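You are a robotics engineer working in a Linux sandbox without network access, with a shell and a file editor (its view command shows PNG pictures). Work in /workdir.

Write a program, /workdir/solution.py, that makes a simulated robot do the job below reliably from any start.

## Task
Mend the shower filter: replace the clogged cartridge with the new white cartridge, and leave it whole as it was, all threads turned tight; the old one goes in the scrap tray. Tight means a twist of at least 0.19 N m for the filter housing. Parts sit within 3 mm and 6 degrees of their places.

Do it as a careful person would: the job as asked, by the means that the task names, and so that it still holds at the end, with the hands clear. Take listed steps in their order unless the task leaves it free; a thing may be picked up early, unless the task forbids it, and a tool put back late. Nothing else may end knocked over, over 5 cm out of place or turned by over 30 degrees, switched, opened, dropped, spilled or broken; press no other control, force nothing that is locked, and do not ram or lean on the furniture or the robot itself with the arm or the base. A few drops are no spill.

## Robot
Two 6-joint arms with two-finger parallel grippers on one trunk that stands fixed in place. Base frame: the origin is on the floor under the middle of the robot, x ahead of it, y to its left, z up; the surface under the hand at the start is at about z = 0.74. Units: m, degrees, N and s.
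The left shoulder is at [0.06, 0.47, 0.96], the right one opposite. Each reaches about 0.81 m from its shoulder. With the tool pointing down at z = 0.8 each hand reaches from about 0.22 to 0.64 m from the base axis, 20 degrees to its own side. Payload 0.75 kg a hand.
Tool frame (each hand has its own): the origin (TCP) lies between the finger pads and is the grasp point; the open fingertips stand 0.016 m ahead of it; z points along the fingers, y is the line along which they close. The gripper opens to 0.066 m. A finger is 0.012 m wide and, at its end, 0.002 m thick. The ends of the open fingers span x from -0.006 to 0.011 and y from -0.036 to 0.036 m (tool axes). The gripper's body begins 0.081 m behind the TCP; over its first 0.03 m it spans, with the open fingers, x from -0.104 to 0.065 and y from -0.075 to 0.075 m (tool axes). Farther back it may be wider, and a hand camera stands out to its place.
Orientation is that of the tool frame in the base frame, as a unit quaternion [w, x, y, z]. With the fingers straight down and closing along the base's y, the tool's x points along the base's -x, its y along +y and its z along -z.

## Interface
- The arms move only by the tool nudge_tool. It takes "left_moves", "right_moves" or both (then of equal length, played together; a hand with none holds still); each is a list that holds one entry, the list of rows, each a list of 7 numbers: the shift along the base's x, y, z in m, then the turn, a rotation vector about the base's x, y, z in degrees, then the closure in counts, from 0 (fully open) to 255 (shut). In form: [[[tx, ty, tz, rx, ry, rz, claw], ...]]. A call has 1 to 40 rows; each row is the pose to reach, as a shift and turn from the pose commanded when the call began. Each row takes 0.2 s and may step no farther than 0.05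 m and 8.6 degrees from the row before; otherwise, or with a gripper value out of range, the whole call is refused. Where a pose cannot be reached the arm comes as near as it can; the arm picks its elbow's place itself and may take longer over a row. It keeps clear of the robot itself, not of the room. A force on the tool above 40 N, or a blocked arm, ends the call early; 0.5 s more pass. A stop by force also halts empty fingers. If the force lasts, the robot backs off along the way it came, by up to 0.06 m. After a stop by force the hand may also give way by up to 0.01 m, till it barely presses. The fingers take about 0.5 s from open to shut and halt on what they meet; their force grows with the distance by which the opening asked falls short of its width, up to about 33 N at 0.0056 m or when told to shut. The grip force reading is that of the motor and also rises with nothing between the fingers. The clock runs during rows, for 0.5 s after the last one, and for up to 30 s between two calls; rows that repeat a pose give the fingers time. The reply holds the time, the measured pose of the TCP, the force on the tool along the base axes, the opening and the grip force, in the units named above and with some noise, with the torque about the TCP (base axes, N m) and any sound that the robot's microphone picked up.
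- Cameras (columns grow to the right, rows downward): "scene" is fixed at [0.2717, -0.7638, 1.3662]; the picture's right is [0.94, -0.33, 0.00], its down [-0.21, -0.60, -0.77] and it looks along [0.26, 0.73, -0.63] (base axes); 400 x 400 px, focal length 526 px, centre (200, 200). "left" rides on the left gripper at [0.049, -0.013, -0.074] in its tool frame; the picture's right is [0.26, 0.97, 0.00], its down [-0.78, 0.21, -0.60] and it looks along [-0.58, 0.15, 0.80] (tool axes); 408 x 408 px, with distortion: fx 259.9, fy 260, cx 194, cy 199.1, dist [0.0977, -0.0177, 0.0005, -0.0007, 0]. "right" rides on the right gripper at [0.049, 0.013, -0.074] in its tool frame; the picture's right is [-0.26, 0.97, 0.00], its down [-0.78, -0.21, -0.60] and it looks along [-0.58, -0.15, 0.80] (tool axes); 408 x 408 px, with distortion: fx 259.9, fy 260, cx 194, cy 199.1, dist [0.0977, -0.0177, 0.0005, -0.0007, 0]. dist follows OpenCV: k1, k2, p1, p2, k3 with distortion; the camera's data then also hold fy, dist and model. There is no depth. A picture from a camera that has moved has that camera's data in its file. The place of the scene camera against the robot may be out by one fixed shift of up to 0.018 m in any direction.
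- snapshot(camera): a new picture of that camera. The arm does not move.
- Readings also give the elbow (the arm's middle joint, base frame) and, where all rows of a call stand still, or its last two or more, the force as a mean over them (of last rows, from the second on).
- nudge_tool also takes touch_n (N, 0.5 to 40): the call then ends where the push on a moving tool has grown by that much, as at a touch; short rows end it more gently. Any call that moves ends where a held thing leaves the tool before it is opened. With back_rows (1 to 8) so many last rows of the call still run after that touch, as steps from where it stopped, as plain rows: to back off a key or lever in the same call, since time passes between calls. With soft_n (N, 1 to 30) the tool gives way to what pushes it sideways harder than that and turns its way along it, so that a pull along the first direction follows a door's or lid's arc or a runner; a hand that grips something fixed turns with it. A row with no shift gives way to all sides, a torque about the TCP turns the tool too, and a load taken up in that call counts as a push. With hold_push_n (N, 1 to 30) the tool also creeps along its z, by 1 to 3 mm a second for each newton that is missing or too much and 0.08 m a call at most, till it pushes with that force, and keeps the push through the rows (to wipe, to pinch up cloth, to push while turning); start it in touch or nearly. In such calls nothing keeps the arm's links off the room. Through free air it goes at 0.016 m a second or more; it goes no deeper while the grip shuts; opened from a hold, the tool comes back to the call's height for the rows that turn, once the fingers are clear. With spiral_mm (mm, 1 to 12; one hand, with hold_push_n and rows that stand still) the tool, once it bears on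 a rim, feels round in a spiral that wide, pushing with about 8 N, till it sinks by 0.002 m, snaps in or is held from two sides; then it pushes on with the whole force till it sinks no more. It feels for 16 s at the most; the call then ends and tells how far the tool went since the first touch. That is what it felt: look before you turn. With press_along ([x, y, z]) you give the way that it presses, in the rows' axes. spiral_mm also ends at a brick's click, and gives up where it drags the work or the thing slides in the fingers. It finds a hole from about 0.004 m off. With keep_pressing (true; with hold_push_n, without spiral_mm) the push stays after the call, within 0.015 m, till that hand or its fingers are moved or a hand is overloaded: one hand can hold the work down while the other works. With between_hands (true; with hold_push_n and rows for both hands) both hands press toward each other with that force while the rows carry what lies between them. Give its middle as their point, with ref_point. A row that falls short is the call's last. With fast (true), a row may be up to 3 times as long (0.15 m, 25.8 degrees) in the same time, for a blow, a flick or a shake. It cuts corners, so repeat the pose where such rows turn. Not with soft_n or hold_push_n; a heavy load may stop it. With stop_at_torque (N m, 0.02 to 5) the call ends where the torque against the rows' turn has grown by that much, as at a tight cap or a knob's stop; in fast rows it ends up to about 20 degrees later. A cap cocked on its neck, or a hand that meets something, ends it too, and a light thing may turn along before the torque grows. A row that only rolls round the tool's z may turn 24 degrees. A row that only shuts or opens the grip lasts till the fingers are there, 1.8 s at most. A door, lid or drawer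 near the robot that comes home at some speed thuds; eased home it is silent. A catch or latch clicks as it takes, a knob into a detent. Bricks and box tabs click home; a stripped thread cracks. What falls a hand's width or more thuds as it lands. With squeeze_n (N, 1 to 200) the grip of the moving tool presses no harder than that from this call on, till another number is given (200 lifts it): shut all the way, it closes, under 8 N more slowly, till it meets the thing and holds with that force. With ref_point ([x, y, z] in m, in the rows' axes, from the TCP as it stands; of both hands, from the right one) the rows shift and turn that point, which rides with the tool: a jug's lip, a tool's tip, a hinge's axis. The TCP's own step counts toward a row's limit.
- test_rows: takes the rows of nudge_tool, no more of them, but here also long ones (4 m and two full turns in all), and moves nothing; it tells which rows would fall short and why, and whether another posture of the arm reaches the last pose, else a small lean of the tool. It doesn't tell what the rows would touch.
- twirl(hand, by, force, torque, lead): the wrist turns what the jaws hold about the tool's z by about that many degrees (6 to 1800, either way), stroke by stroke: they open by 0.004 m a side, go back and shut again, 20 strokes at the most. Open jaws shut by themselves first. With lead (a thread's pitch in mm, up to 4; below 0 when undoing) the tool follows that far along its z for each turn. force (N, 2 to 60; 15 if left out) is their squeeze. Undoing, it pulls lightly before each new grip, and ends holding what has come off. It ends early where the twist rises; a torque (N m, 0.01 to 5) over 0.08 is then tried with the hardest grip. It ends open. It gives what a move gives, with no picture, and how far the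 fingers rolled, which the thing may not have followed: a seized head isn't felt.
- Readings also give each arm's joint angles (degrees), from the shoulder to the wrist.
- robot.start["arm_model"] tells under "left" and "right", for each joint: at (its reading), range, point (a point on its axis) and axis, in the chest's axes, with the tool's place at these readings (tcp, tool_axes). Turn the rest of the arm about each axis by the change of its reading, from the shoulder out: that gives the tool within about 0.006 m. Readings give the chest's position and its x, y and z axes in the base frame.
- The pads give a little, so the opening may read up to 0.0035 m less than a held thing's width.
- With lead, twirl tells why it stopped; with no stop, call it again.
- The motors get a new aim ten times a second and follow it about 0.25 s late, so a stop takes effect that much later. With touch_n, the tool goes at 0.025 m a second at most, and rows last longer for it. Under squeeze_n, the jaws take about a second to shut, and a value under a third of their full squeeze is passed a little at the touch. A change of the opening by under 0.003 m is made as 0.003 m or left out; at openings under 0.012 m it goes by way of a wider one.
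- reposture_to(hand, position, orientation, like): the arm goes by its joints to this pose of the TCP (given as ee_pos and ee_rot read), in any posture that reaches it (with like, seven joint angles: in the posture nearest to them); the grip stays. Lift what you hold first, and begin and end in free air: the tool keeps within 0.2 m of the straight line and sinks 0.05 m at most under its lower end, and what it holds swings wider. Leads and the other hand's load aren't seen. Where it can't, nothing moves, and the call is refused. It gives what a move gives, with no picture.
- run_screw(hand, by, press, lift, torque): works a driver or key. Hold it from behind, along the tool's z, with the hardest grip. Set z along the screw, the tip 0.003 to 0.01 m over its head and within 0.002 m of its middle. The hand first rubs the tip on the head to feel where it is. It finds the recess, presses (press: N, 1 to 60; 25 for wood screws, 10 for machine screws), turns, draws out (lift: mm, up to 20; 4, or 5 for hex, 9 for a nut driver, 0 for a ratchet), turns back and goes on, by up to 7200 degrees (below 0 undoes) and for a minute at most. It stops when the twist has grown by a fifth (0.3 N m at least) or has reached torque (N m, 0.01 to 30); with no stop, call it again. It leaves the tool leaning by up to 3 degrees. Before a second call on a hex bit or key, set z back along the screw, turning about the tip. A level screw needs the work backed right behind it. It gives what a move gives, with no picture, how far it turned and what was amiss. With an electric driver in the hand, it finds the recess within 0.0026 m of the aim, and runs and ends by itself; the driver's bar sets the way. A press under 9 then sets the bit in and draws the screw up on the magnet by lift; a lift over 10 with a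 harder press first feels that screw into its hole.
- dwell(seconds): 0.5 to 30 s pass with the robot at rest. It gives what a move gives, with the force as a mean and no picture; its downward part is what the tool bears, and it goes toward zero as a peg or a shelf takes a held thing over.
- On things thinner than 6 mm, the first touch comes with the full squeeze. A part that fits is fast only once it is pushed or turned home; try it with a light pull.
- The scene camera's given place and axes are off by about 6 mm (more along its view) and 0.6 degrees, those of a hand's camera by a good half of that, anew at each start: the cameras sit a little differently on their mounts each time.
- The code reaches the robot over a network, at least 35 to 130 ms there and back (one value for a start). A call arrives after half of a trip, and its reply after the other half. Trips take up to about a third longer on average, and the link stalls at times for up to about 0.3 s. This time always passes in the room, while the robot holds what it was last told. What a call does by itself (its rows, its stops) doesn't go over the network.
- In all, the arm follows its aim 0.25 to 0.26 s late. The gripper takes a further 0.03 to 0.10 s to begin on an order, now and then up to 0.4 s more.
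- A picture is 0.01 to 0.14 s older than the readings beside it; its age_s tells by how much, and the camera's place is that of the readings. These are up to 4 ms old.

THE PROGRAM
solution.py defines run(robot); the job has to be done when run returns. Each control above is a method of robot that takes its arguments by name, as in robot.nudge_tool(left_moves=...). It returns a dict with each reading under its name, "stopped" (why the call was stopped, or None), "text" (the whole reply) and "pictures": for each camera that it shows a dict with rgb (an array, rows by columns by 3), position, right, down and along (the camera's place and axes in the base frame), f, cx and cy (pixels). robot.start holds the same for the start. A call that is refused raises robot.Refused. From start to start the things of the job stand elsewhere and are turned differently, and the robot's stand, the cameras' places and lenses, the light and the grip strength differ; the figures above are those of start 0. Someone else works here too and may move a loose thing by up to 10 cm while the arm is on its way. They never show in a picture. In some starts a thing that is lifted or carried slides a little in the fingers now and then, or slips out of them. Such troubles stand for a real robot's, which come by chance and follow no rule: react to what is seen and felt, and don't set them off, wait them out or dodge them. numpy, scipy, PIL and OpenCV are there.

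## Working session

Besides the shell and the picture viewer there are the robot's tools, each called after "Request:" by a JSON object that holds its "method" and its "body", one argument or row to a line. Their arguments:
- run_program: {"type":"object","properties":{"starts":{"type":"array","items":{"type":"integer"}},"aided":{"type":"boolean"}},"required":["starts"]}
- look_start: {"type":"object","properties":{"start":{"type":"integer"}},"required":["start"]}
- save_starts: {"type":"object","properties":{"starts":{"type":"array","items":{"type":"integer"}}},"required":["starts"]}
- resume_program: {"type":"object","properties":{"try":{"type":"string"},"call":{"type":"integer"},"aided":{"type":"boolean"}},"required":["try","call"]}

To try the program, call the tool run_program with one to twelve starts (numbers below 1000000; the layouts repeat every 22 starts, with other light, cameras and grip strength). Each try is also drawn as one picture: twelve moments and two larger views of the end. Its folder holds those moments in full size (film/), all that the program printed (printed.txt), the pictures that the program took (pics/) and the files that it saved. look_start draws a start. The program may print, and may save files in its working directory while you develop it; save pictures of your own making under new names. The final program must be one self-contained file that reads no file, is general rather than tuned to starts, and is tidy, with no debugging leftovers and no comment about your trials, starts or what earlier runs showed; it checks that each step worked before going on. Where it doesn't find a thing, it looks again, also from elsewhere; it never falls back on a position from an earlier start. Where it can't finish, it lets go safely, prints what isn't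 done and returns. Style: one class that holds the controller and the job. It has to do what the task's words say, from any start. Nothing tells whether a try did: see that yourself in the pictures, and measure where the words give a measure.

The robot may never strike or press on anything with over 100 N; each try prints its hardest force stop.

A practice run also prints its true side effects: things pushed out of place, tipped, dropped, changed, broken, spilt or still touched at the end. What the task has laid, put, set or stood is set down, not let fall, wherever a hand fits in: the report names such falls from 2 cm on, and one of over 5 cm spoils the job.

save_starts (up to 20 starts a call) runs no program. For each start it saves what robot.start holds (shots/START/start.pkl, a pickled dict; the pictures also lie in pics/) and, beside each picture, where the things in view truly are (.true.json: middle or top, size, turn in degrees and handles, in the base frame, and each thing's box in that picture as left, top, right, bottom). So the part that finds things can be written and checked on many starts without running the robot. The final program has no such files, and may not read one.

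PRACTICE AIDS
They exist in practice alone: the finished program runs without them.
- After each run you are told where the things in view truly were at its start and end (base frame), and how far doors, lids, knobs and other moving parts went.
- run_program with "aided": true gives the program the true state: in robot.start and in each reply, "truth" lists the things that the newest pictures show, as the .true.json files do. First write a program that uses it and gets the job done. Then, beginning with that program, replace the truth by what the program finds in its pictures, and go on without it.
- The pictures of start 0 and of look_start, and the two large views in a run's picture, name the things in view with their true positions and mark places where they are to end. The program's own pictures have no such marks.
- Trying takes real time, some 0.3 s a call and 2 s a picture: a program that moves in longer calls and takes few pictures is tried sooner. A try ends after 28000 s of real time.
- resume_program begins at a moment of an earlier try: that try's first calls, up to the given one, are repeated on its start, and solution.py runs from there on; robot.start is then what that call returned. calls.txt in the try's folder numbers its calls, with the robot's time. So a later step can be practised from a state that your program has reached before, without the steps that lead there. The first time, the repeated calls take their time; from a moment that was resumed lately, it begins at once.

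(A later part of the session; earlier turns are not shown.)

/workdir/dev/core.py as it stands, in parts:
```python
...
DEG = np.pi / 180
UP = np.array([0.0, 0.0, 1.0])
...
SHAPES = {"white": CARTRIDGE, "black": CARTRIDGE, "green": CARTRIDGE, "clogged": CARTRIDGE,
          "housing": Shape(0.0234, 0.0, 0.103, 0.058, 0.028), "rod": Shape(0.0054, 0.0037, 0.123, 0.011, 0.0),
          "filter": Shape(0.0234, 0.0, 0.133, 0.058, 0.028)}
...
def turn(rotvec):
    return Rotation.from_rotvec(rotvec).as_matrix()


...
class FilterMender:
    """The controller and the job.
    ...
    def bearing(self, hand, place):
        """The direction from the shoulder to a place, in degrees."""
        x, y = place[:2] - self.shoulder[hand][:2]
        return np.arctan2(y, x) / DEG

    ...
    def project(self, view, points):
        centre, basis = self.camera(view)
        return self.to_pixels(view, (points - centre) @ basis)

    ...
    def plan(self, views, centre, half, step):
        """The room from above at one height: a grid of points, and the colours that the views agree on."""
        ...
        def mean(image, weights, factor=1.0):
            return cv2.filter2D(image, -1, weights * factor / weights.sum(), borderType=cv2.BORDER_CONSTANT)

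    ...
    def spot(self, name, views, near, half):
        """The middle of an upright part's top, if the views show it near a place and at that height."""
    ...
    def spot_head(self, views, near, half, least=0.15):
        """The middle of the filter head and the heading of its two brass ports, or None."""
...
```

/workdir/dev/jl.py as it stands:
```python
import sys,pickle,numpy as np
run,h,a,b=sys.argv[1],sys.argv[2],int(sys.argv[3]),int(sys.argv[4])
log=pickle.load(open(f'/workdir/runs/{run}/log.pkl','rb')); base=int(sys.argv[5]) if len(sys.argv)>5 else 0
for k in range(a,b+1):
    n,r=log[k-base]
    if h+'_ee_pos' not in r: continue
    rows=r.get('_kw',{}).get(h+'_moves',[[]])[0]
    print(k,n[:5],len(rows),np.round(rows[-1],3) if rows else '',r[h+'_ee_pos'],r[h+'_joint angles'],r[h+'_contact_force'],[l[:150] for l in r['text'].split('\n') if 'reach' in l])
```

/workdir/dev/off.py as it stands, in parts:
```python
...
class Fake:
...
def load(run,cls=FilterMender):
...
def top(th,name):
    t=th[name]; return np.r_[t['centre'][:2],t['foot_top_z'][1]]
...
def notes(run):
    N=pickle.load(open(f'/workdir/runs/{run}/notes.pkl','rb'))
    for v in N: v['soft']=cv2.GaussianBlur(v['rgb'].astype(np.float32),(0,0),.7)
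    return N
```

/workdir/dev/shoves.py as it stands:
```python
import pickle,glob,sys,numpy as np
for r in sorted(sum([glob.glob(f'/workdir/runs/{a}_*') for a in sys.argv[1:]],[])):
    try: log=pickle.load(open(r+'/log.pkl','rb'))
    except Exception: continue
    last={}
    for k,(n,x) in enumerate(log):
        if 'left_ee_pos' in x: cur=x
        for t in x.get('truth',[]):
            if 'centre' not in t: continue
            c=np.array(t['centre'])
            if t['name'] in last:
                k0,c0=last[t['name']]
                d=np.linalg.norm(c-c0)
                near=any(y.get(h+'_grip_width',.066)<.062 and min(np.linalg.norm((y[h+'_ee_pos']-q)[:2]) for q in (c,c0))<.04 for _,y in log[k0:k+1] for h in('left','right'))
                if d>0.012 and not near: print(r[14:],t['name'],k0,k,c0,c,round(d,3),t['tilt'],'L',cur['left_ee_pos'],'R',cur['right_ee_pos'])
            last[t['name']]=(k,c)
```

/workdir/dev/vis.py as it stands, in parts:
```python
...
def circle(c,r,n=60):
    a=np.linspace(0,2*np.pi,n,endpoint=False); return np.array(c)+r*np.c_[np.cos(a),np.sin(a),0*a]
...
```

Request:
{"method": "run_program", "body": {
  "starts": [23,26,27,28,29,30,32,35,36,37,38,39],
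  "aided": true
}}

```text
start 23: the program ran to its end; ended at 1107 s after 832 calls; force stops 0; side effects: none; picture: runs/021_start23/film.png
truly, at the start (base frame, m): filter head middle [0.542, -0.334, 0.801], turned -88.0 degrees; white cartridge middle [0.65, -0.29, 0.752], turned -78.0 degrees; black cartridge middle [0.542, -0.334, 0.819], turned -88.0 degrees; green cartridge middle [0.542, -0.334, 0.844], turned -88.0 degrees; filter housing middle [0.542, -0.334, 0.821], turned -88.0 degrees; clogged cartridge middle [0.542, -0.334, 0.794], turned -88.0 degrees; scrap top [0.523, 0.235, 0.744], turned -88.0 degrees; scrap tray middle [0.523, 0.235, 0.751], turned -88.0 degrees
truly, at the end (base frame, m): filter head middle [0.527, -0.34, 0.801], turned -89.0 degrees; white cartridge middle [0.526, -0.34, 0.794], turned -155.0 degrees; black cartridge middle [0.526, -0.34, 0.819], turned 79.0 degrees; green cartridge middle [0.526, -0.34, 0.844], turned -122.0 degrees; filter housing middle [0.527, -0.34, 0.821], turned -148.0 degrees; clogged cartridge middle [0.53, 0.229, 0.756], turned -56.0 degrees; scrap top [0.523, 0.235, 0.744], turned -88.0 degrees; scrap tray middle [0.523, 0.235, 0.751], turned -88.0 degrees
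592 Setback: the housing part was not where it had been
832 The filter is mended.
calls 832 t 1106.5

start 26: the program ran to its end; ended at 1077 s after 779 calls; force stops 0; side effects: none; picture: runs/021_start26/film.png
truly, at the start (base frame, m): filter head middle [0.436, -0.196, 0.801], turned -95.0 degrees; white cartridge middle [0.454, -0.315, 0.752], turned -102.0 degrees; black cartridge middle [0.436, -0.196, 0.819], turned -95.0 degrees; green cartridge middle [0.436, -0.196, 0.844], turned -95.0 degrees; filter housing middle [0.436, -0.196, 0.821], turned -95.0 degrees; clogged cartridge middle [0.436, -0.196, 0.794], turned -95.0 degrees; scrap top [0.484, 0.211, 0.744], turned -70.0 degrees; scrap tray middle [0.484, 0.211, 0.751], turned -70.0 degrees
truly, at the end (base frame, m): filter head middle [0.421, -0.203, 0.801], turned -90.0 degrees; white cartridge middle [0.422, -0.203, 0.794], turned 1.0 degrees; black cartridge middle [0.422, -0.204, 0.819], turned -1.0 degrees; green cartridge middle [0.422, -0.204, 0.844], turned 40.0 degrees; filter housing middle [0.421, -0.203, 0.821], turned -145.0 degrees; clogged cartridge middle [0.486, 0.212, 0.756], turned -58.0 degrees; scrap top [0.484, 0.211, 0.744], turned -70.0 degrees; scrap tray middle [0.484, 0.211, 0.751], turned -70.0 degrees
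779 The filter is mended.
calls 779 t 1077.1

start 27: the program ran to its end; ended at 1180 s after 863 calls; force stops 0; side effects: none; picture: runs/021_start27/film.png
truly, at the start (base frame, m): filter head middle [0.505, -0.288, 0.801], turned -87.0 degrees; white cartridge middle [0.369, -0.389, 0.752], turned -106.0 degrees; black cartridge middle [0.505, -0.288, 0.819], turned -87.0 degrees; green cartridge middle [0.505, -0.288, 0.844], turned -87.0 degrees; filter housing middle [0.505, -0.288, 0.821], turned -87.0 degrees; clogged cartridge middle [0.505, -0.288, 0.794], turned -87.0 degrees; scrap top [0.379, 0.098, 0.744], turned -99.0 degrees; scrap tray middle [0.379, 0.098, 0.751], turned -99.0 degrees; leaflet middle [0.671, -0.147, 0.873], turned -88.0 degrees
truly, at the end (base frame, m): filter head middle [0.492, -0.299, 0.801], turned -95.0 degrees; white cartridge middle [0.492, -0.299, 0.794], turned -126.0 degrees; black cartridge middle [0.493, -0.298, 0.819], turned -113.0 degrees; green cartridge middle [0.493, -0.299, 0.844], turned 163.0 degrees; filter housing middle [0.492, -0.299, 0.821], turned -105.0 degrees; clogged cartridge middle [0.378, 0.099, 0.756], turned 108.0 degrees; scrap top [0.379, 0.098, 0.744], turned -99.0 degrees; scrap tray middle [0.379, 0.098, 0.751], turned -99.0 degrees
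517 Setback: the green part stopped 0.033 m from its seat
620 Setback: the housing part stopped 0.082 m from its seat
863 Stopped: the housing has jammed before it was home. Not done: tightening the housing, putting the filter back in its place.
calls 863 t 1179.5

start 28: the program ran to its end; ended at 1129 s after 856 calls; force stops 0; side effects: none; picture: runs/021_start28/film.png
truly, at the start (base frame, m): filter head middle [0.52, -0.274, 0.801], turned -68.0 degrees; white cartridge middle [0.426, -0.28, 0.752], turned -98.0 degrees; black cartridge middle [0.52, -0.274, 0.819], turned -68.0 degrees; green cartridge middle [0.52, -0.274, 0.844], turned -68.0 degrees; filter housing middle [0.52, -0.274, 0.821], turned -68.0 degrees; clogged cartridge middle [0.52, -0.274, 0.794], turned -68.0 degrees; scrap top [0.463, 0.157, 0.744], turned -56.0 degrees; scrap tray middle [0.463, 0.157, 0.751], turned -56.0 degrees
truly, at the end (base frame, m): filter head middle [0.512, -0.278, 0.801], turned -70.0 degrees; white cartridge middle [0.512, -0.278, 0.794], turned 101.0 degrees; black cartridge middle [0.512, -0.278, 0.819], turned 106.0 degrees; green cartridge middle [0.512, -0.279, 0.844], turned 61.0 degrees; filter housing middle [0.512, -0.278, 0.821], turned -38.0 degrees; clogged cartridge middle [0.463, 0.155, 0.756], turned -34.0 degrees; scrap top [0.463, 0.157, 0.744], turned -56.0 degrees; scrap tray middle [0.463, 0.157, 0.751], turned -56.0 degrees
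592 Setback: the housing part stopped 0.081 m from its seat
856 The filter is mended.
calls 856 t 1129.0

start 29: the program ran to its end; ended at 1190 s after 862 calls; force stops 0; side effects: none; picture: runs/021_start29/film.png
truly, at the start (base frame, m): filter head middle [0.508, -0.284, 0.801], turned -95.0 degrees; white cartridge middle [0.415, -0.37, 0.752], turned -105.0 degrees; black cartridge middle [0.508, -0.284, 0.819], turned -95.0 degrees; green cartridge middle [0.508, -0.284, 0.844], turned -95.0 degrees; filter housing middle [0.508, -0.284, 0.821], turned -95.0 degrees; clogged cartridge middle [0.508, -0.284, 0.794], turned -95.0 degrees; scrap top [0.422, 0.06, 0.744], turned -58.0 degrees; scrap tray middle [0.422, 0.06, 0.751], turned -58.0 degrees; leaflet middle [0.713, -0.184, 0.873], turned -93.0 degrees
truly, at the end (base frame, m): filter head middle [0.496, -0.287, 0.801], turned -91.0 degrees; white cartridge middle [0.495, -0.287, 0.794], turned -77.0 degrees; black cartridge middle [0.495, -0.287, 0.819], turned -124.0 degrees; green cartridge middle [0.495, -0.287, 0.844], turned -109.0 degrees; filter housing middle [0.496, -0.287, 0.821], turned -93.0 degrees; clogged cartridge middle [0.427, 0.054, 0.756], turned 100.0 degrees; scrap top [0.422, 0.06, 0.744], turned -58.0 degrees; scrap tray middle [0.422, 0.06, 0.751], turned -58.0 degrees
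397 Setback: the white part was not where it had been
862 The filter is mended.
calls 862 t 1189.7

start 30: the program ran to its end; ended at 1031 s after 772 calls; force stops 0; side effects: none; picture: runs/021_start30/film.png
truly, at the start (base frame, m): filter head middle [0.377, -0.223, 0.801], turned -47.0 degrees; white cartridge middle [0.355, -0.389, 0.752], turned -86.0 degrees; black cartridge middle [0.377, -0.223, 0.819], turned -47.0 degrees; green cartridge middle [0.377, -0.223, 0.844], turned -47.0 degrees; filter housing middle [0.377, -0.223, 0.821], turned -47.0 degrees; clogged cartridge middle [0.377, -0.223, 0.794], turned -47.0 degrees; scrap top [0.382, 0.056, 0.744], turned -87.0 degrees; scrap tray middle [0.382, 0.056, 0.751], turned -87.0 degrees; leaflet middle [0.611, -0.193, 0.873], turned -89.0 degrees
truly, at the end (base frame, m): filter head middle [0.374, -0.227, 0.801], turned -39.0 degrees; white cartridge middle [0.375, -0.228, 0.794], turned -43.0 degrees; black cartridge middle [0.374, -0.227, 0.819], turned 113.0 degrees; green cartridge middle [0.374, -0.227, 0.844], turned 44.0 degrees; filter housing middle [0.374, -0.227, 0.821], turned 15.0 degrees; clogged cartridge middle [0.384, 0.055, 0.756], turned -91.0 degrees; scrap top [0.382, 0.056, 0.744], turned -87.0 degrees; leaflet middle [0.611, -0.193, 0.873], turned -89.0 degrees; scrap tray middle [0.382, 0.056, 0.751], turned -87.0 degrees
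772 The filter is mended.
calls 772 t 1031.0

start 32: the program ran to its end; ended at 1359 s after 979 calls; force stops 0; side effects: none; picture: runs/021_start32/film.png
truly, at the start (base frame, m): filter head middle [0.542, -0.157, 0.801], turned -150.0 degrees; white cartridge middle [0.454, -0.357, 0.752], turned -78.0 degrees; black cartridge middle [0.542, -0.157, 0.819], turned -150.0 degrees; green cartridge middle [0.542, -0.157, 0.844], turned -150.0 degrees; filter housing middle [0.542, -0.157, 0.821], turned -150.0 degrees; clogged cartridge middle [0.542, -0.157, 0.794], turned -150.0 degrees; scrap top [0.374, 0.09, 0.744], turned -97.0 degrees; scrap tray middle [0.374, 0.09, 0.751], turned -97.0 degrees
truly, at the end (base frame, m): filter head middle [0.542, -0.159, 0.801], turned -147.0 degrees; white cartridge middle [0.542, -0.159, 0.794], turned 28.0 degrees; black cartridge middle [0.542, -0.159, 0.819], turned 178.0 degrees; green cartridge middle [0.543, -0.158, 0.844], turned 171.0 degrees; filter housing middle [0.542, -0.159, 0.821], turned -18.0 degrees; clogged cartridge middle [0.375, 0.089, 0.756], turned -127.0 degrees; scrap top [0.374, 0.09, 0.744], turned -97.0 degrees; scrap tray middle [0.374, 0.09, 0.751], turned -97.0 degrees
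321 Setback: the black part was not where it had been
341 Setback: the black part was not where it had been
434 Setback: the scrap tray has moved
592 Setback: the black part was not where it had been
979 The filter is mended.
calls 979 t 1359.4

start 35: the program ran to its end; ended at 1044 s after 792 calls; force stops 0; side effects: none; picture: runs/021_start35/film.png
truly, at the start (base frame, m): filter head middle [0.415, -0.182, 0.801], turned -78.0 degrees; white cartridge middle [0.445, -0.411, 0.752], turned -119.0 degrees; black cartridge middle [0.415, -0.182, 0.819], turned -78.0 degrees; green cartridge middle [0.415, -0.182, 0.844], turned -78.0 degrees; filter housing middle [0.415, -0.182, 0.821], turned -78.0 degrees; clogged cartridge middle [0.415, -0.182, 0.794], turned -78.0 degrees; scrap top [0.384, 0.033, 0.744], turned -67.0 degrees; scrap tray middle [0.384, 0.033, 0.751], turned -67.0 degrees
truly, at the end (base frame, m): filter head middle [0.404, -0.193, 0.801], turned -79.0 degrees; white cartridge middle [0.404, -0.193, 0.794], turned -100.0 degrees; black cartridge middle [0.404, -0.194, 0.819], turned -95.0 degrees; green cartridge middle [0.404, -0.194, 0.844], turned -125.0 degrees; filter housing middle [0.404, -0.193, 0.821], turned -79.0 degrees; clogged cartridge middle [0.386, 0.03, 0.756], turned -69.0 degrees; scrap top [0.384, 0.033, 0.744], turned -67.0 degrees; scrap tray middle [0.384, 0.033, 0.751], turned -67.0 degrees
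725 Setback: the fingers did not get round the housing part
792 The filter is mended.
calls 792 t 1043.8

start 36: the program ran to its end; ended at 901 s after 688 calls; force stops 0; side effects: none; picture: runs/021_start36/film.png
truly, at the start (base frame, m): filter head middle [0.481, -0.097, 0.801], turned -55.0 degrees; white cartridge middle [0.478, -0.368, 0.752], turned -109.0 degrees; black cartridge middle [0.48, -0.097, 0.819], turned -55.0 degrees; green cartridge middle [0.48, -0.097, 0.844], turned -55.0 degrees; filter housing middle [0.481, -0.097, 0.821], turned -55.0 degrees; clogged cartridge middle [0.48, -0.097, 0.794], turned -55.0 degrees; scrap top [0.41, 0.099, 0.744], turned -109.0 degrees; scrap tray middle [0.41, 0.099, 0.751], turned -109.0 degrees; leaflet middle [0.719, -0.175, 0.873], turned -102.0 degrees
truly, at the end (base frame, m): filter head middle [0.44, -0.131, 0.801], turned -53.0 degrees; white cartridge middle [0.441, -0.131, 0.794], turned -87.0 degrees; black cartridge middle [0.44, -0.131, 0.819], turned -59.0 degrees; green cartridge middle [0.44, -0.132, 0.844], turned -60.0 degrees; filter housing middle [0.348, -0.314, 0.77], turned 174.0 degrees; clogged cartridge middle [0.414, 0.096, 0.756], turned 165.0 degrees; scrap top [0.41, 0.099, 0.744], turned -109.0 degrees; scrap tray middle [0.41, 0.099, 0.751], turned -109.0 degrees
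582 Setback: stopped in row 9 (right hand): the held thing left the tool; the commanded pose is now the measured one
674 Setback: the housing part was not where it had been
688 Stopped: the right hand can't reach the housing part. Not done: putting the filter together, tightening the housing, putting the filter back in its place.
calls 688 t 901.0

start 37: the program ran to its end; ended at 1185 s after 885 calls; force stops 0; side effects: none; picture: runs/021_start37/film.png
truly, at the start (base frame, m): filter head middle [0.542, -0.193, 0.801], turned -59.0 degrees; white cartridge middle [0.494, -0.317, 0.752], turned -82.0 degrees; black cartridge middle [0.542, -0.193, 0.819], turned -59.0 degrees; green cartridge middle [0.542, -0.193, 0.844], turned -59.0 degrees; filter housing middle [0.542, -0.193, 0.821], turned -59.0 degrees; clogged cartridge middle [0.542, -0.193, 0.794], turned -59.0 degrees; scrap top [0.405, 0.108, 0.744], turned -62.0 degrees; scrap tray middle [0.405, 0.108, 0.751], turned -62.0 degrees
truly, at the end (base frame, m): filter head middle [0.543, -0.192, 0.801], turned -60.0 degrees; white cartridge middle [0.543, -0.192, 0.794], turned -76.0 degrees; black cartridge middle [0.543, -0.192, 0.819], turned -73.0 degrees; green cartridge middle [0.543, -0.191, 0.844], turned -43.0 degrees; filter housing middle [0.543, -0.192, 0.821], turned -25.0 degrees; clogged cartridge middle [0.409, 0.106, 0.756], turned -46.0 degrees; scrap top [0.405, 0.108, 0.744], turned -62.0 degrees; scrap tray middle [0.405, 0.108, 0.751], turned -62.0 degrees
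431 Setback: the white part was not where it had been
885 The filter is mended.
calls 885 t 1184.8

start 38: the program ran to its end; ended at 907 s after 733 calls; force stops 0; side effects: none; picture: runs/021_start38/film.png
truly, at the start (base frame, m): filter head middle [0.455, -0.182, 0.801], turned -66.0 degrees; white cartridge middle [0.463, -0.426, 0.752], turned -72.0 degrees; black cartridge middle [0.455, -0.182, 0.819], turned -66.0 degrees; green cartridge middle [0.455, -0.182, 0.844], turned -66.0 degrees; filter housing middle [0.455, -0.182, 0.821], turned -66.0 degrees; clogged cartridge middle [0.455, -0.182, 0.794], turned -66.0 degrees; scrap top [0.534, 0.123, 0.744], turned -106.0 degrees; scrap tray middle [0.534, 0.123, 0.751], turned -106.0 degrees
truly, at the end (base frame, m): filter head middle [0.453, -0.184, 0.801], turned -64.0 degrees; white cartridge middle [0.463, -0.426, 0.752], turned -72.0 degrees; black cartridge middle [0.343, -0.127, 0.752], turned 98.0 degrees; green cartridge middle [0.515, -0.307, 0.752], turned -69.0 degrees; filter housing middle [0.365, -0.288, 0.791], turned 147.0 degrees; clogged cartridge middle [0.414, 0.036, 0.752], turned 6.0 degrees; scrap top [0.535, 0.124, 0.744], turned -106.0 degrees; scrap tray middle [0.535, 0.124, 0.751], turned -106.0 degrees
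348 Setback: the scrap tray has moved
410 Setback: the scrap tray has moved
472 Setback: the scrap tray has moved
528 Setback: the scrap tray has moved
586 Setback: the scrap tray has moved
643 Setback: the scrap tray has moved
697 Setback: the clogged part was not where it had been
718 Setback: the scrap tray has moved
733 Stopped: too many setbacks. Not done: scrapping the clogged cartridge, putting the filter together, tightening the housing, putting the filter back in its place.
calls 733 t 907.2

start 39: the program ran to its end; ended at 1018 s after 767 calls; force stops 0; side effects: none; picture: runs/021_start39/film.png
truly, at the start (base frame, m): filter head middle [0.42, -0.141, 0.801], turned -119.0 degrees; white cartridge middle [0.435, -0.428, 0.752], turned -73.0 degrees; black cartridge middle [0.42, -0.141, 0.819], turned -119.0 degrees; green cartridge middle [0.42, -0.141, 0.844], turned -119.0 degrees; filter housing middle [0.42, -0.141, 0.821], turned -119.0 degrees; clogged cartridge middle [0.42, -0.141, 0.794], turned -119.0 degrees; scrap top [0.391, 0.115, 0.744], turned -99.0 degrees; scrap tray middle [0.391, 0.115, 0.751], turned -99.0 degrees; leaflet middle [0.709, -0.204, 0.873], turned -90.0 degrees
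truly, at the end (base frame, m): filter head middle [0.409, -0.152, 0.801], turned -116.0 degrees; white cartridge middle [0.409, -0.153, 0.794], turned -110.0 degrees; black cartridge middle [0.409, -0.153, 0.819], turned 172.0 degrees; green cartridge middle [0.409, -0.152, 0.844], turned 160.0 degrees; filter housing middle [0.409, -0.152, 0.821], turned -157.0 degrees; clogged cartridge middle [0.392, 0.113, 0.756], turned -99.0 degrees; scrap top [0.391, 0.115, 0.744], turned -99.0 degrees; scrap tray middle [0.391, 0.115, 0.751], turned -99.0 degrees
767 The filter is mended.
calls 767 t 1018.4
```

```bash
cd /workdir/dev && python shoves.py 021; cat > ctx.sh <<'E'
#!/bin/sh
awk -v a=$2 -v b=$3 '$1>=a && $1<=b' /workdir/runs/$1/dbg.txt | grep -v -E " tw |CHECKP|^[0-9]+ +!! (pick_up|strip|refit|thread_on|set_down|scrap)" | cut -c1-${4:-170}
E
chmod +x ctx.sh; for x in "23 572 592" "27 490 517" "27 598 620" "28 570 592" "29 378 397" "37 412 431" "32 300 321" "35 712 725"; do set -- $x; echo "== $1"; ./ctx.sh 021_start$1 $2 $3; done
```

```text
021_start23 filter housing 576 577 [ 0.512 -0.467  0.791] [ 0.536 -0.455  0.791] 0.027 0 L [0.3295, 0.3306, 1.0257] R [0.5106, -0.4686, 0.897]
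021_start23 filter housing 577 578 [ 0.536 -0.455  0.791] [ 0.578 -0.434  0.791] 0.047 0 L [0.3295, 0.3306, 1.0257] R [0.5097, -0.4685, 0.8969]
021_start29 white cartridge 381 382 [ 0.415 -0.37   0.752] [ 0.419 -0.346  0.752] 0.024 0 L [0.3285, 0.3298, 1.026] R [0.4157, -0.3723, 0.815]
021_start29 white cartridge 382 383 [ 0.419 -0.346  0.752] [ 0.426 -0.305  0.752] 0.042 0 L [0.3285, 0.3298, 1.026] R [0.4152, -0.3715, 0.8147]
021_start32 black cartridge 577 578 [ 0.552 -0.406  0.752] [ 0.579 -0.453  0.752] 0.054 0 L [0.3288, 0.3307, 1.0256] R [0.5505, -0.4087, 0.8175]
021_start32 divider 670 670 [ 0.54  -0.28   0.314] [ 0.54  -0.325  0.314] 0.045 0 L [0.3288, 0.3307, 1.0255] R [0.5513, -0.2975, 0.7628]
021_start37 white cartridge 415 416 [ 0.494 -0.317  0.752] [ 0.493 -0.375  0.753] 0.058 0 L [0.3286, 0.3304, 1.0263] R [0.4957, -0.3172, 0.8187]
021_start37 white cartridge 416 417 [ 0.493 -0.375  0.753] [ 0.493 -0.396  0.752] 0.021 0 L [0.3286, 0.3304, 1.0263] R [0.4964, -0.3173, 0.8184]
021_start38 clogged cartridge 682 683 [0.415 0.038 0.752] [0.381 0.084 0.752] 0.057 0 L [0.4106, 0.0522, 0.8136] R [0.3588, -0.421, 1.0266]
021_start38 clogged cartridge 683 684 [0.381 0.084 0.752] [0.356 0.117 0.752] 0.041 0 L [0.4112, 0.0511, 0.8157] R [0.3588, -0.421, 1.0265]
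== 23
575      spot rod 3 [ 534.7 -338.3  865.3] [0.64 0.7 ] err [-0.3 -2.3  2.3]
575   pick_up right housing
575    take right housing -0.044 0
579       spot housing 1 None [0.12 0.  ] 
579     search right housing
592        spot housing 4 [ 574.6 -437.5  845. ] [0.87 0.61] err [-3.4 -3.5  3. ]
592     !! take InterruptedError the housing part was not where it had been
592 PRINT Setback: the housing part was not where it had been
592 recover
592 refit
592  thread_on housing
592   gauge rod 1
== 27
492      spot rod 3 [ 503.5 -296.7  861.1] [0.42 0.53] err [ 2.5 -7.7 -1.9]
492   pick_up right green
492    take right green -4.483 0
496       spot green 1 [ 467.8 -429.9  767.4] [0.82 0.89] err [-3.2 -7.9  2.4]
500       spot green 1 [ 467.9 -429.8  767. ] [0.77 0.92] err [-3.1 -7.8  2. ]
502     lower right 0.765 0.027
503      = False tcp [ 465.9 -430.1  764.2] err [-2.  -0.3 -0.8] F [0.0, -1.3, 3.0] w 0.066 0.1 
507     = None tcp [ 468.2 -430.1  765.2] err [0. 0. 0.] F [0.6, 0.4, -0.1] w 0.0474 25.1 green cartridge [ 471 -423  753] y-82 t0
507    lift right
508     = None tcp [ 470.  -429.6  782.7] err [1.9 0.5 0.3] F [4.4, 0.6, -5.4] w 0.0474 24.7 green cartridge [ 473 -422  770] y-82 t1
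508   sight_head [ 503.5 -296.7  905.5]
512      head 1 ([ 500.5 -296.7  754.4] 94) 0.61 [ 503.5 -296.7  862.5] head [ 501 -289  801] y-85 t0
512   offset_in_hand right
514      spot green 1 [ 504.  -296.   909.5] [0.63 0.68] err [-1.  -9.   1.5]
514    = [-0.5 -0.3  1.3] tcp [ 504.5 -295.7  908.2] err [1.  1.1 2.8] F [-5.3, -0.8, -2.0] w 0.0474 25.0 green cartridge [ 505 -287  895] y-73 t0
516   lower right 0.835
517    = True tcp [ 505.2 -295.6  887.8] err [1.2 0.8 1.6] F [3.4, 2.3, 9.7] w 0.0474 25.0 green cartridge [ 505 -287  875] y-74 t2
517 PRINT Setback: the green part stopped 0.033 m from its seat
517 recover
517  set_down right [ 430.  -410.   764.4]
== 27
599      = False tcp [ 379.6 -243.7  816.5] err [-1.5 -1.8 -1.9] F [1.3, 1.1, 3.1] w 0.066 0.1 
607     = None tcp [ 382.3 -242.5  818.6] err [ 0.   0.1 -0. ] F [-0.8, -0.8, -0.1] w 0.0579 24.9 filter housing [ 382 -235  791] y112 t0
607    lift right
608     = None tcp [ 381.5 -244.   832.4] err [-0.7 -1.5 -2. ] F [-0.8, 0.9, -5.5] w 0.0579 24.8 filter housing [ 381 -237  805] y112 t0
608   sight_head [ 503.  -295.5  957.5]
612      head 1 ([ 498.5 -298.5  754.4] 92) 0.45 [ 503.  -295.5  862.5] head [ 501 -289  801] y-85 t0
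612   offset_in_hand right
614      spot housing 1 [ 502.9 -297.4  981.8] [0.52 0.78] err [-0.1 -8.4  1.8]
614    = [-0.  -0.3 26.5] tcp [ 502.9 -297.1  955.3] err [-0.1 -1.6 -2.1] F [-1.6, -1.3, -2.1] w 0.0579 25.1 filter housing [ 503 -289  929] y80 t0
617   lower right 0.831
620    = True tcp [ 505.7 -294.7  933.5] err [2.7 0.5 4.5] F [4.3, 1.3, 8.7] w 0.0578 24.4 filter housing [ 506 -286  907] y80 t3
620 PRINT Setback: the housing part stopped 0.082 m from its seat
620 recover
620  set_down right [ 490.  -430.   842.4]
== 28
572     = None tcp [ 556.3 -413.   812.5] err [-0.  -0.1 -0.1] F [0.7, -0.1, 0.7] w 0.0572 32.8 filter housing [ 559 -407  791] y138 t0
572    lift right
574     = None tcp [ 558.1 -413.6  834.2] err [ 1.7 -0.7  1.2] F [3.6, 1.2, -2.2] w 0.0572 33.2 filter housing [ 561 -407  813] y138 t0
574   sight_head [ 515.9 -279.1  956.8]
578      head 1 None 0.11 [ 515.9 -279.1  861.8] head [ 518 -274  801] y-66 t0
581      head 1 ([ 514.4 -280.6  753. ] 118) 0.43 [ 515.9 -279.1  861.8] head [ 518 -274  801] y-66 t0
581   offset_in_hand right
583      spot housing 1 [ 515.9 -278.6  990.3] [0.57 0.74] err [-2.1 -6.6 -0.7]
583    = [-0.4 -0.5 29. ] tcp [ 516.2 -278.1  961.4] err [0.4 1.  4.6] F [-1.7, -0.7, -1.2] w 0.0572 32.6 filter housing [ 518 -272  940] y-178 t0
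589   lower right 0.828
592    = True tcp [ 518.5 -277.7  928.8] err [2.2 0.8 3. ] F [3.9, 3.3, 9.4] w 0.0572 32.7 filter housing [ 520 -271  907] y-178 t2
592 PRINT Setback: the housing part stopped 0.081 m from its seat
592 recover
592  set_down right [ 390. -230.  841.]
== 29
379      spot rod 3 [ 502.  -278.8  867.9] [0.53 0.67] err [-1.   5.2  4.9]
379   pick_up right white
379    take right white -123.655 0
384       spot white 1 None [0.21 0.  ] 
384     search right white
397        spot white 4 [ 425.6 -301.9  769.9] [0.95 0.99] err [-0.4  3.1  4.9]
397     !! take InterruptedError the white part was not where it had been
397 PRINT Setback: the white part was not where it had been
397 recover
397 refit
397  thread_on white
397   pick_up right white
397    take right white 24.702 18
== 37
413      spot rod 3 [ 485.3 -192.3  866.3] [0.52 0.5 ] err [  6.3 -13.3   3.3]
413   pick_up right white
413    take right white -2.319 0
418       spot white 1 None [0.16 0.  ] 
418     search right white
431        spot white 4 [ 493.2 -409.4  767.2] [0.95 0.95] err [  0.2 -13.4   2.2]
431     !! take InterruptedError the white part was not where it had been
431 PRINT Setback: the white part was not where it had been
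431 recover
431 refit
431  thread_on white
431   gauge rod 1
== 32
301     spot black 1 [ 485.7 -182.   831.9] [0.49 0.92] err [-2.3 -3.  -0.1]
301  pick_up right black [ 550.  -410.   762.7]
301   take right black 34.054 0
304      spot black 1 [ 485.6 -182.   831.5] [0.5  0.92] err [-2.4 -3.  -0.5]
308      spot black 1 None [0.34 0.  ] 
308    search right black
321       spot black 4 [ 485.5 -182.5  831.4] [0.65 0.88] err [-2.5 -3.5 -0.6]
321    !! take InterruptedError the black part was not where it had been
321 PRINT Setback: the black part was not where it had been
321 recover
321 strip
321  pick_up right black [ 550.  -410.   762.7]
321   take right black 34.022 0
== 35
716     spot housing 3 [ 406.1 -194.8  878.1] [0.78 0.32] err [ 1.1 -1.8  5.1]
716  take right housing 178.505
719     spot housing 1 [ 406.4 -196.9  879.7] [0.82 0.57] err [ 1.4 -3.9  6.7]
723     spot housing 1 [ 406.8 -196.7  879.1] [0.74 0.58] err [ 1.8 -3.7  6.1]
724   lower right 0.851 0.027
725    = True tcp [ 409.5 -195.8  884. ] err [2.7 0.9 6.9] F [-1.4, -1.9, 14.7] w 0.0657 0.1 
725   !! take InterruptedError the fingers did not get round the housing part
725  !! tighten InterruptedError the fingers did not get round the housing part
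725 PRINT Setback: the fingers did not get round the housing part
725 recover
725  release right
```

```bash
cd /workdir/dev && cat > t6.py <<'E'
from off import *
import glob
ims=[]
def mk(r):
    log=pickle.load(open(f'/workdir/runs/{r}/log.pkl','rb')); m=FilterMender(Fake(log[0][1])); m.__dict__.update(pickle.load(open(f'/workdir/runs/{r}/ck_end.pkl','rb'))[1]); m.held=None; return m
if __name__=='__main__':
  for run,c in (('021_start27',492),('021_start28',555),('021_start37',413)):
    m=mk(run); N=[v for v in notes(run) if v['tag'].startswith('gauge')]; k=min(range(len(N)),key=lambda i:abs(N[i]['call']-c)); k=k//3*3; V=N[k:k+3]
    near=V[-1]['tops']['rod']; t=m.spot('rod',V,near,.012); print(t,m.score,near,V[-1]['truth']['filter head']['centre'])
    for v in V:
        p=m.project(v,t[None])[0]; x,y=np.int32(p); im=np.ascontiguousarray(v['rgb'][:,:,::-1]); K=5
        im=cv2.resize(cv2.copyMakeBorder(im,40,40,40,40,0)[y+10:y+70,x+10:x+70],None,fx=K,fy=K,interpolation=cv2.INTER_CUBIC)
        a=np.arange(0,360,15)*DEG
        for q in m.project(v,t+.0054*np.c_[np.cos(a),np.sin(a),0*a]): cv2.circle(im,tuple(np.int32((q-[x-30,y-30]+.5)*K)),1,(0,0,255),-1)
        ims.append(im)
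    g,c=m.plan(V,near,.014,.014/150); ims.append(np.uint8(np.nan_to_num(c[:300,:300,::-1]*170).clip(0,255)))
  cv2.imwrite('v.png',np.vstack([np.hstack(ims[i:i+4]) for i in range(0,len(ims),4)]))
E
python t6.py; grep -h "spot rod" ../runs/021_*/dbg.txt | wc -l
```

```text
[ 0.5035 -0.2967  0.8611] (np.float32(0.42432076), np.float64(0.5324074074074074)) [ 0.5002 -0.2976  0.8625] [0.501, -0.289, 0.801]
[ 0.5159 -0.2791  0.8615] (np.float32(0.45439357), np.float64(0.5740740740740741)) [ 0.5148 -0.2807  0.8618] [0.518, -0.274, 0.801]
[ 0.4853 -0.1923  0.8663] (np.float32(0.5188305), np.float64(0.5)) [ 0.485  -0.1926  0.8672] [0.479, -0.179, 0.801]
53
```

View /workdir/dev/v.png

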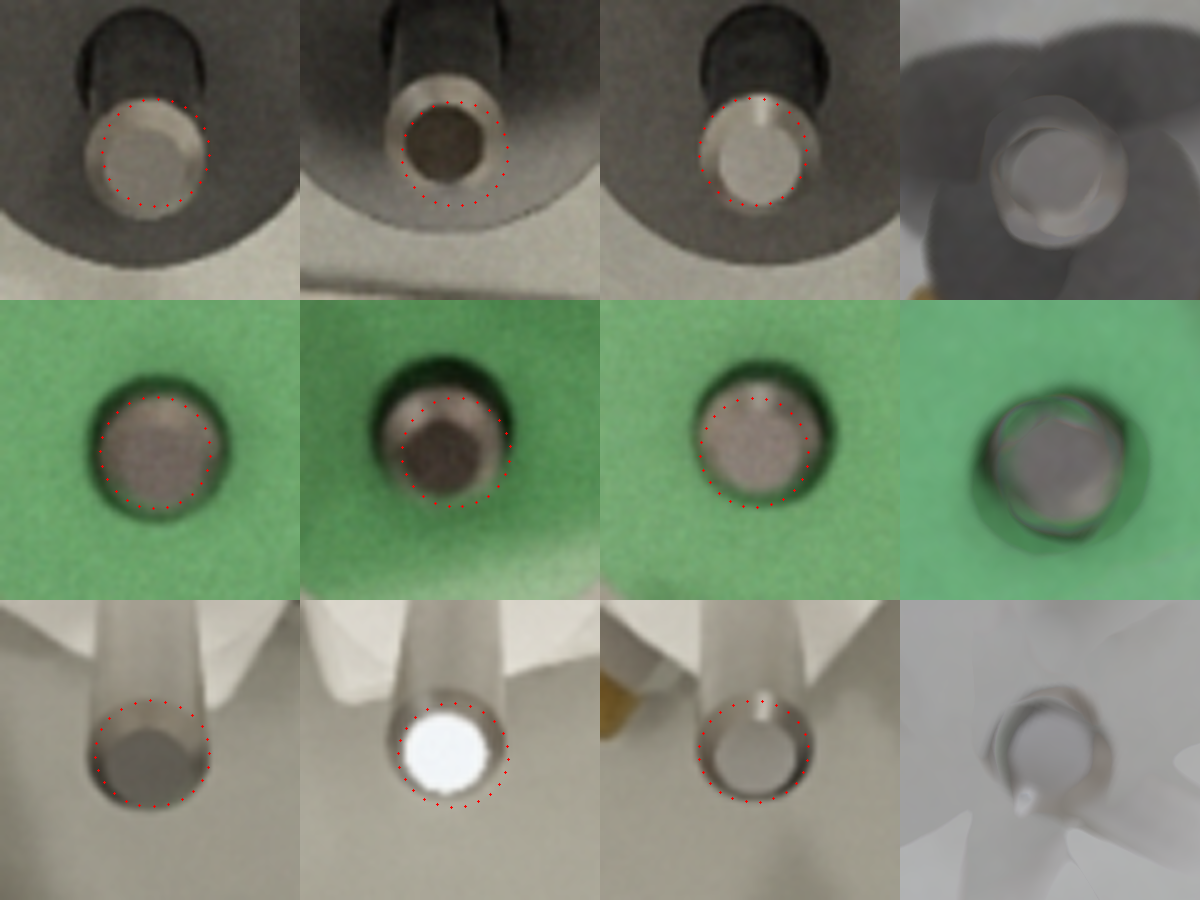

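```bash
cd /workdir/dev && cat > t7.py <<'E'
from t6 import *
NAMES={'housing':'filter housing','rod':'filter head','white':'white cartridge','black':'black cartridge','green':'green cartridge','clogged':'clogged cartridge'}
def cases(pat):
    for r in sorted(sum([glob.glob(f'/workdir/runs/{p}_*') for p in pat],[])):
        run=r[14:]; m=mk(run); N=notes(run)
        for i,v in enumerate(N):
            if v['tag'].startswith('offset'):
                j=max(k for k in range(i) if N[k]['tag'].startswith('gauge')); V=N[j-2:j+1]
                m.held=v['held']; t=m.spot(v['held'],[v],v['pose'][0]+UP*SHAPES[v['held']].depth,.01); m.held=None
                if t is None: continue
                eh=(t-top(v['truth'],NAMES[v['held']]))
                yield run,m,V,v,eh,top(V[-1]['truth'],'filter head')
if __name__=='__main__':
    C=[(run,m,V,v,eh,tr) for run,m,V,v,eh,tr in cases(['020','021'])]
    for c in C: c[1].robot=None; c[1].fatal=None
    pickle.dump([(run,m.__dict__,[{k:x for k,x in w.items() if k!='soft'} for w in V],{k:x for k,x in v.items() if k!='soft'},eh,tr) for run,m,V,v,eh,tr in C],open('rodcases.pkl','wb'))
E
python t7.py; cat > t8.py <<'E'
from off import *
def soft(v): v['soft']=cv2.GaussianBlur(v['rgb'].astype(np.float32),(0,0),.7); return v
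def load_cases():
    for run,d,V,v,eh,tr in pickle.load(open('rodcases.pkl','rb')):
        m=FilterMender.__new__(FilterMender); m.__dict__.update(d); yield run,m,[soft(w) for w in V],soft(v),eh,tr
if __name__=='__main__':
  R={}
  for run,m,V,v,eh,tr in load_cases():
    near=V[-1]['tops']['rod']; ref=(tr+eh)[:2]; b=m.bearing('right',near); T=turn(-UP*b*DEG)[:2,:2]
    o={'A':m.spot('rod',V,near,.012)}
    mo=V[-1]['mounted']
    if mo: o['B']=m.spot(mo[-1],V,V[-1]['tops'][mo[-1]],.012)
    h=m.spot_head(V,near,.012); o['H']=h and h[0]
    s=''
    for k,x in o.items():
        if x is not None: e=T@(x[:2]-ref)*1000; R.setdefault((k,v['held']),[]).append(e); s+=f' {k} {e.round(1)}'
    print(run[-7:],v['held'],s)
  for k,x in sorted(R.items()): x=np.array(x); print(k,len(x),x.mean(0).round(2),x.std(0).round(2),np.linalg.norm(x,axis=1).max().round(1))
E
python t8.py 2>&1 | tail -42
```

```text
start28 black  A [-1.3  0.7] B [-0.8  0.7] H [-2.4  0.6]
start28 green  A [-1.1  0.7] B [-1.6  1.1] H [-2.1  0.4]
start28 housing  A [0.6 1.4] B [-0.4  0.6] H [1.  1.1]
start28 housing  A [-0.5  1.3] B [-1.   0.6] H [-1.1 -0.1]
start29 white  A [0.3 0.1] H [ 1.8 -0.6]
start29 black  A [-0.2  0.2] B [-0.4  0.1] H [ 0.9 -0. ]
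start29 green  A [ 0.3 -0.9] B [ 0.5 -1. ] H [ 0.8 -1.1]
start29 housing  A [ 1.2 -1.4] B [ 0.5 -1.4] H [ 1.9 -1.7]
start30 white  A [-0.5  0.2] H [-1.2 -0.9]
start30 black  A [-1.   0.2] B [-1.   0.2] H [-1.6  0.2]
start30 green  A [ 0.4 -1. ] B [-0.2 -0.2] H [-2.1 -0.5]
start30 housing  A [ 3.5 -0.3] B [2.6 0.6] H [0.2 0.4]
start32 white  A [0.  0.1] H [-2.3  1.2]
start32 black  A [-0.7 -0.5] B [-0.1 -0.5] H [-1.9  0.3]
start32 green  A [ 0.1 -1.3] B [ 0.4 -1. ] H [-2.1 -0.9]
start32 housing  A [ 0.1 -0.8] B [ 0.2 -0.7] H [-0.5 -0.5]
start35 white  A [-0.1 -2.4] H [-0.5 -2. ]
start35 black  A [-1.3 -1.2] B [-0.8 -2.2] H [-1.4 -0.4]
start35 green  A [-0.  -1.6] B [-0.8 -0.7] H [ 0.4 -0.1]
start35 housing  A [ 2.8 -2.5] B [ 1.3 -2.3] H [ 2.5 -1.8]
start36 white  A [ 0.6 -0. ] H [ 1.2 -1.2]
start36 black  A [-0.9  0.3] B [-1.4  0. ] H [-1.2 -0.5]
start36 green  A [ 2.3 -1.1] B [ 1.4 -0.4] H [ 2.3 -1.1]
start37 white  A [0.5 0.6] H [1.3 0.6]
start37 black  A [-0.8  1.3] B [-1.1  1.4] H [-0.7  2.2]
start37 green  A [0.6 0.2] B [-0.6  1.4] H [-0.7  0.8]
start37 housing  A [2.4 0.4] B [0.5 1.2] H [2.  0.9]
start39 white  A [-1.3 -0.5] H [-0.5  0.7]
start39 black  A [-0.7  0.2] B [-0.8 -0.3] H [-0.3 -0.2]
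start39 green  A [-0.1 -1. ] B [-0.2 -0.5] H [-1.6 -0.2]
start39 housing  A [ 0.1 -1.4] B [-1. -1.] H [-0.5 -0.8]
('A', 'black') 16 [-0.61  0.06] [0.79 0.67] 1.8
('A', 'green') 17 [ 0.7  -0.74] [1.24 0.73] 3.7
('A', 'housing') 17 [ 1.08 -0.49] [1.21 1.26] 3.8
('A', 'white') 24 [ 0.17 -0.17] [0.64 0.61] 2.4
('B', 'black') 16 [-0.66 -0.08] [0.98 0.93] 2.4
('B', 'green') 17 [-0.02 -0.18] [0.92 0.75] 2.0
('B', 'housing') 17 [ 0.45 -0.33] [0.97 0.97] 2.7
('H', 'black') 16 [-0.93  0.13] [0.87 0.73] 2.5
('H', 'green') 17 [ 0.06 -0.37] [1.5  0.53] 3.2
('H', 'housing') 17 [ 0.46 -0.26] [1.03 0.98] 3.1
('H', 'white') 24 [ 0.03 -0.06] [0.97 0.76] 2.6
```

```bash
cd /workdir/dev && ./ctx.sh 021_start27 640 863 | grep -E "spot housing 3|screw|  = 0|  = -0"; grep -h "spot housing 3" ../runs/021_start{23,26,28,29,30,32,35,37,39}/dbg.txt | awk '{print $NF}' | tr '\n' ' '; echo;  ./ctx.sh 021_start36 560 690; python jl.py 021_start36 right 578 586 | tr -d '\n' | sed 's/\] \[\]/]\n/g' | cut -c1-260
```

```text
702     spot housing 3 [ 502.9 -296.7  878.2] [0.83 0.41] err [ 0.9 -7.7  0.2]
716  screw -1 35.000
727   = 0.102 tcp [ 501.8 -295.8  840.9] err [ -2.7   1.8 -11.2] F [11.3, 5.5, 18.3] w 0.0573 24.5 filter housing [ 500 -290  825] y156 t0
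741     spot housing 3 [ 502.1 -297.1  878.7] [0.77 0.44] err [ 2.1 -7.1  2.7]
754  screw -1 35.000
765   = 0.093 tcp [ 500.9 -297.2  844.9] err [-2.1  1.7 -5.9] F [9.8, 4.2, 17.9] w 0.0573 24.8 filter housing [ 499 -291  823] y-120 t0
779     spot housing 3 [ 501.2 -297.6  877.2] [0.78 0.43] err [ 2.2 -6.6  3.2]
794  screw -1 35.000
811   = 0.154 tcp [ 496.6 -298.   829.2] err [ -6.2   1.3 -19.7] F [7.3, 4.5, 10.4] w 0.0554 24.4 filter housing [ 491 -298  822] y-38 t1
825     spot housing 3 [ 494.3 -305.1  876. ] [0.8  0.44] err [ 2.3 -6.1  3. ]
841  screw -1 35.000
845   = 0.428 tcp [ 493.6 -309.2  847.2] err [-2.4 -2.1 -1.9] F [-2.6, -1.9, 18.3] w 0.0573 25.5 filter housing [ 492 -299  821] y-105 t0
859     spot housing 3 [ 494.2 -305.4  875.7] [0.78 0.4 ] err [ 2.2 -6.4  2.7]
1.8] ] 2.6] ] 2.4] 3.4] 2.6] 3.2] 2.7] 4.6] 5.2] 4.4] 5.3] 4.6] ] 4.3] ] 4.6] -1.2] -0.6] -1.1] -0.1] -0.7] 0.1] -0.8] -0.2] -0.8] 6.4] 7.1] 6.6] ] 6.4] 6.6] 7.5] 6.7] 6.4] -3.7] -3.1] -3.4] -2.4] -3.3] -2.9] -2.2] -2.7] -3.3] -0.5] 0.1] 0.1] ] 0.3] 0.7] 1.2] 0.4] -0.3] 2.9] 3.3] ] 4.6] 3.2] 4.4] 3.7] 5.1] 3.8] 3.4] 4.2] 4.6] 3.9] 4.4] 3.8] 4.2] 4.8] ] 3.7] 3.2] ] 3.7] 3.7] 3.4] 4.3] 3.9] ] 3.6] 
562      spot rod 3 [ 438.1 -123.2  862.5] [0.46 0.64] err [-1.9  7.8 -0.5]
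562   pick_up right housing
562    take right housing 38.634 0
566       spot housing 1 [ 358.2 -231.7  846.5] [0.77 0.78] err [-1.8  7.3  4.5]
570       spot housing 1 [ 358.3 -231.8  846.6] [0.7  0.81] err [-1.7  7.2  4.6]
574     lower right 0.819 0.027
576      = False tcp [ 356.7 -231.5  818.8] err [-1.6  0.3  0.2] F [1.3, 0.2, 3.0] w 0.0661 0.0 
580     = None tcp [ 358.2 -231.3  818.2] err [0.1 0.1 0.1] F [0.8, -0.4, -0.6] w 0.0574 25.4 filter housing [ 360 -239  792] y154 t0
580    lift right
581     = None tcp [ 359.5 -230.3  836.3] err [1.4 1.2 1.2] F [-0.3, 0.8, -5.2] w 0.0574 25.8 filter housing [ 361 -237  810] y154 t0
581   sight_head [ 438.1 -123.2  958.9]
582    >> nudge_tool ['stopped in row 9 (right hand): the held thing left the tool; the commanded pose is now the measured one']
582    !! sight_head InterruptedError stopped in row 9 (right hand): the held thing left the tool; the commanded pose is now the measured one
582 PRINT Setback: stopped in row 9 (right hand): the held thing left the tool; the commanded pose is now the measured one
582 recover
582  release right
586 refit
586  thread_on housing
586   gauge rod 1
595      spot rod 3 [ 438.3 -122.7  862. ] [0.54 0.66] err [-1.7  8.3 -1. ]
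595   pick_up right housing
595    take right housing 38.626 0
599       spot housing 1 None [0.07 0.  ] 
599     search right housing
612        spot housing 4 None [0.58 0.1 ] 
643        spot housing 10 None [0.57 0.2 ] 
674        spot housing 10 [ 604.  -268.9  842.9] [0.49 0.25] err [256.   45.1  35.9]
674     !! take InterruptedError the housing part was not where it had been
674 PRINT Setback: the housing part was not where it had been
674 recover
674 refit
674  thread_on housing
674   gauge rod 1
683      spot rod 3 [ 438.4 -123.   862.6] [0.53 0.57] err [-1.6  8.  -0.4]
683   pick_up right housing
683 recover
688 PRINT Stopped: the right hand can't reach the housing part. Not done: putting the filter together, tightening the housing, putting the filter back in its place.
578 nudge 1 [  0.   0.   0.   0.   0.   0. 255.] [0.3599, -0.2403, 0.8171] [38.7, 20.2, 0.0, 112.7, -3.3, 47.6, -0.3] [2.2, 2.0, -0.5]
579 nudge 2 [ 1.00e-03  0.00e+00 -0.00e+00  6.30e-02 -7.30e-02 -7.40e-02  2.55e+02] [0.3599, -0.2403, 0.8171] [38.7, 20.2, 0.0, 112.7, -3.3, 47.6, -0.3] [0.9, 0.3, 0.4]
580 nudge 2 [  0.   0.   0.   0.   0.   0. 255.] [0.36, -0.2402, 0.8172] [38.7, 20.2, 0.0, 112.7, -3.3, 47.6, -0.3] [0.8, -0.4, -0.6]
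581 nudge 5 [ 3.00e-03  2.00e-03  2.40e-02  5.65e-01 -8.73e-01 -1.29e-01  2.55e+02] [0.3616, -0.2394, 0.8353] [38.7, 18.2, 0.0, 111.6, -3.3, 50.7, -0.3] [-0.3, 0.8, -5.2]
582 nudge 15 [-2.00e-03 -4.00e-03  1.24e-01 -3.79e-01 -3.79e-01 -1.06e+00  2.55e+02] [0.3615, -0.2408, 0.9062] [38.7, 10.4, 0.0, 107.1, -3.2, 62.5, -0.6] [-0.5, -1.2, 0.3]
583 nudge 2 [ 3.000e-03  3.000e-03  8.000e-03  9.810e-01 -1.246e+00  5.200e-02  2.550e+02] [0.3639, -0.2389, 0.9085] [38.8, 10.4, 0.0, 106.6, -3.2, 62.6, -0.5] [1.4, 0.2, -1.9]
584 nudge 2 [ 2.00e-03  2.00e-03  2.00e-03 -1.00e-02 -1.00e-02 -3.00e-02  2.55e+02] [0.3667, -0.2367, 0.9128] [38.8, 10.4, 0.0, 105.8, -3.3, 63.0, -0.5] [-1.3, -1.9, -2.2]
585 nudge 1 [0. 0. 0. 0. 0. 0. 0.] [0.3668, -0.2366, 0.913] [38.8, 10.4, 0.0, 105.7, -3.2, 63.0, -0.5] [1.0, 1.8, -1.1]
586 nudge 8 [ 0.    -0.001  0.075  0.485 -0.955 -0.647  0.   ] [0.3678, -0.2364, 0.9838] [38.7, 5.6, 0.0, 97.8, -3.1, 74.9, -0.7] [0.6, 0.2, -3.1]
```

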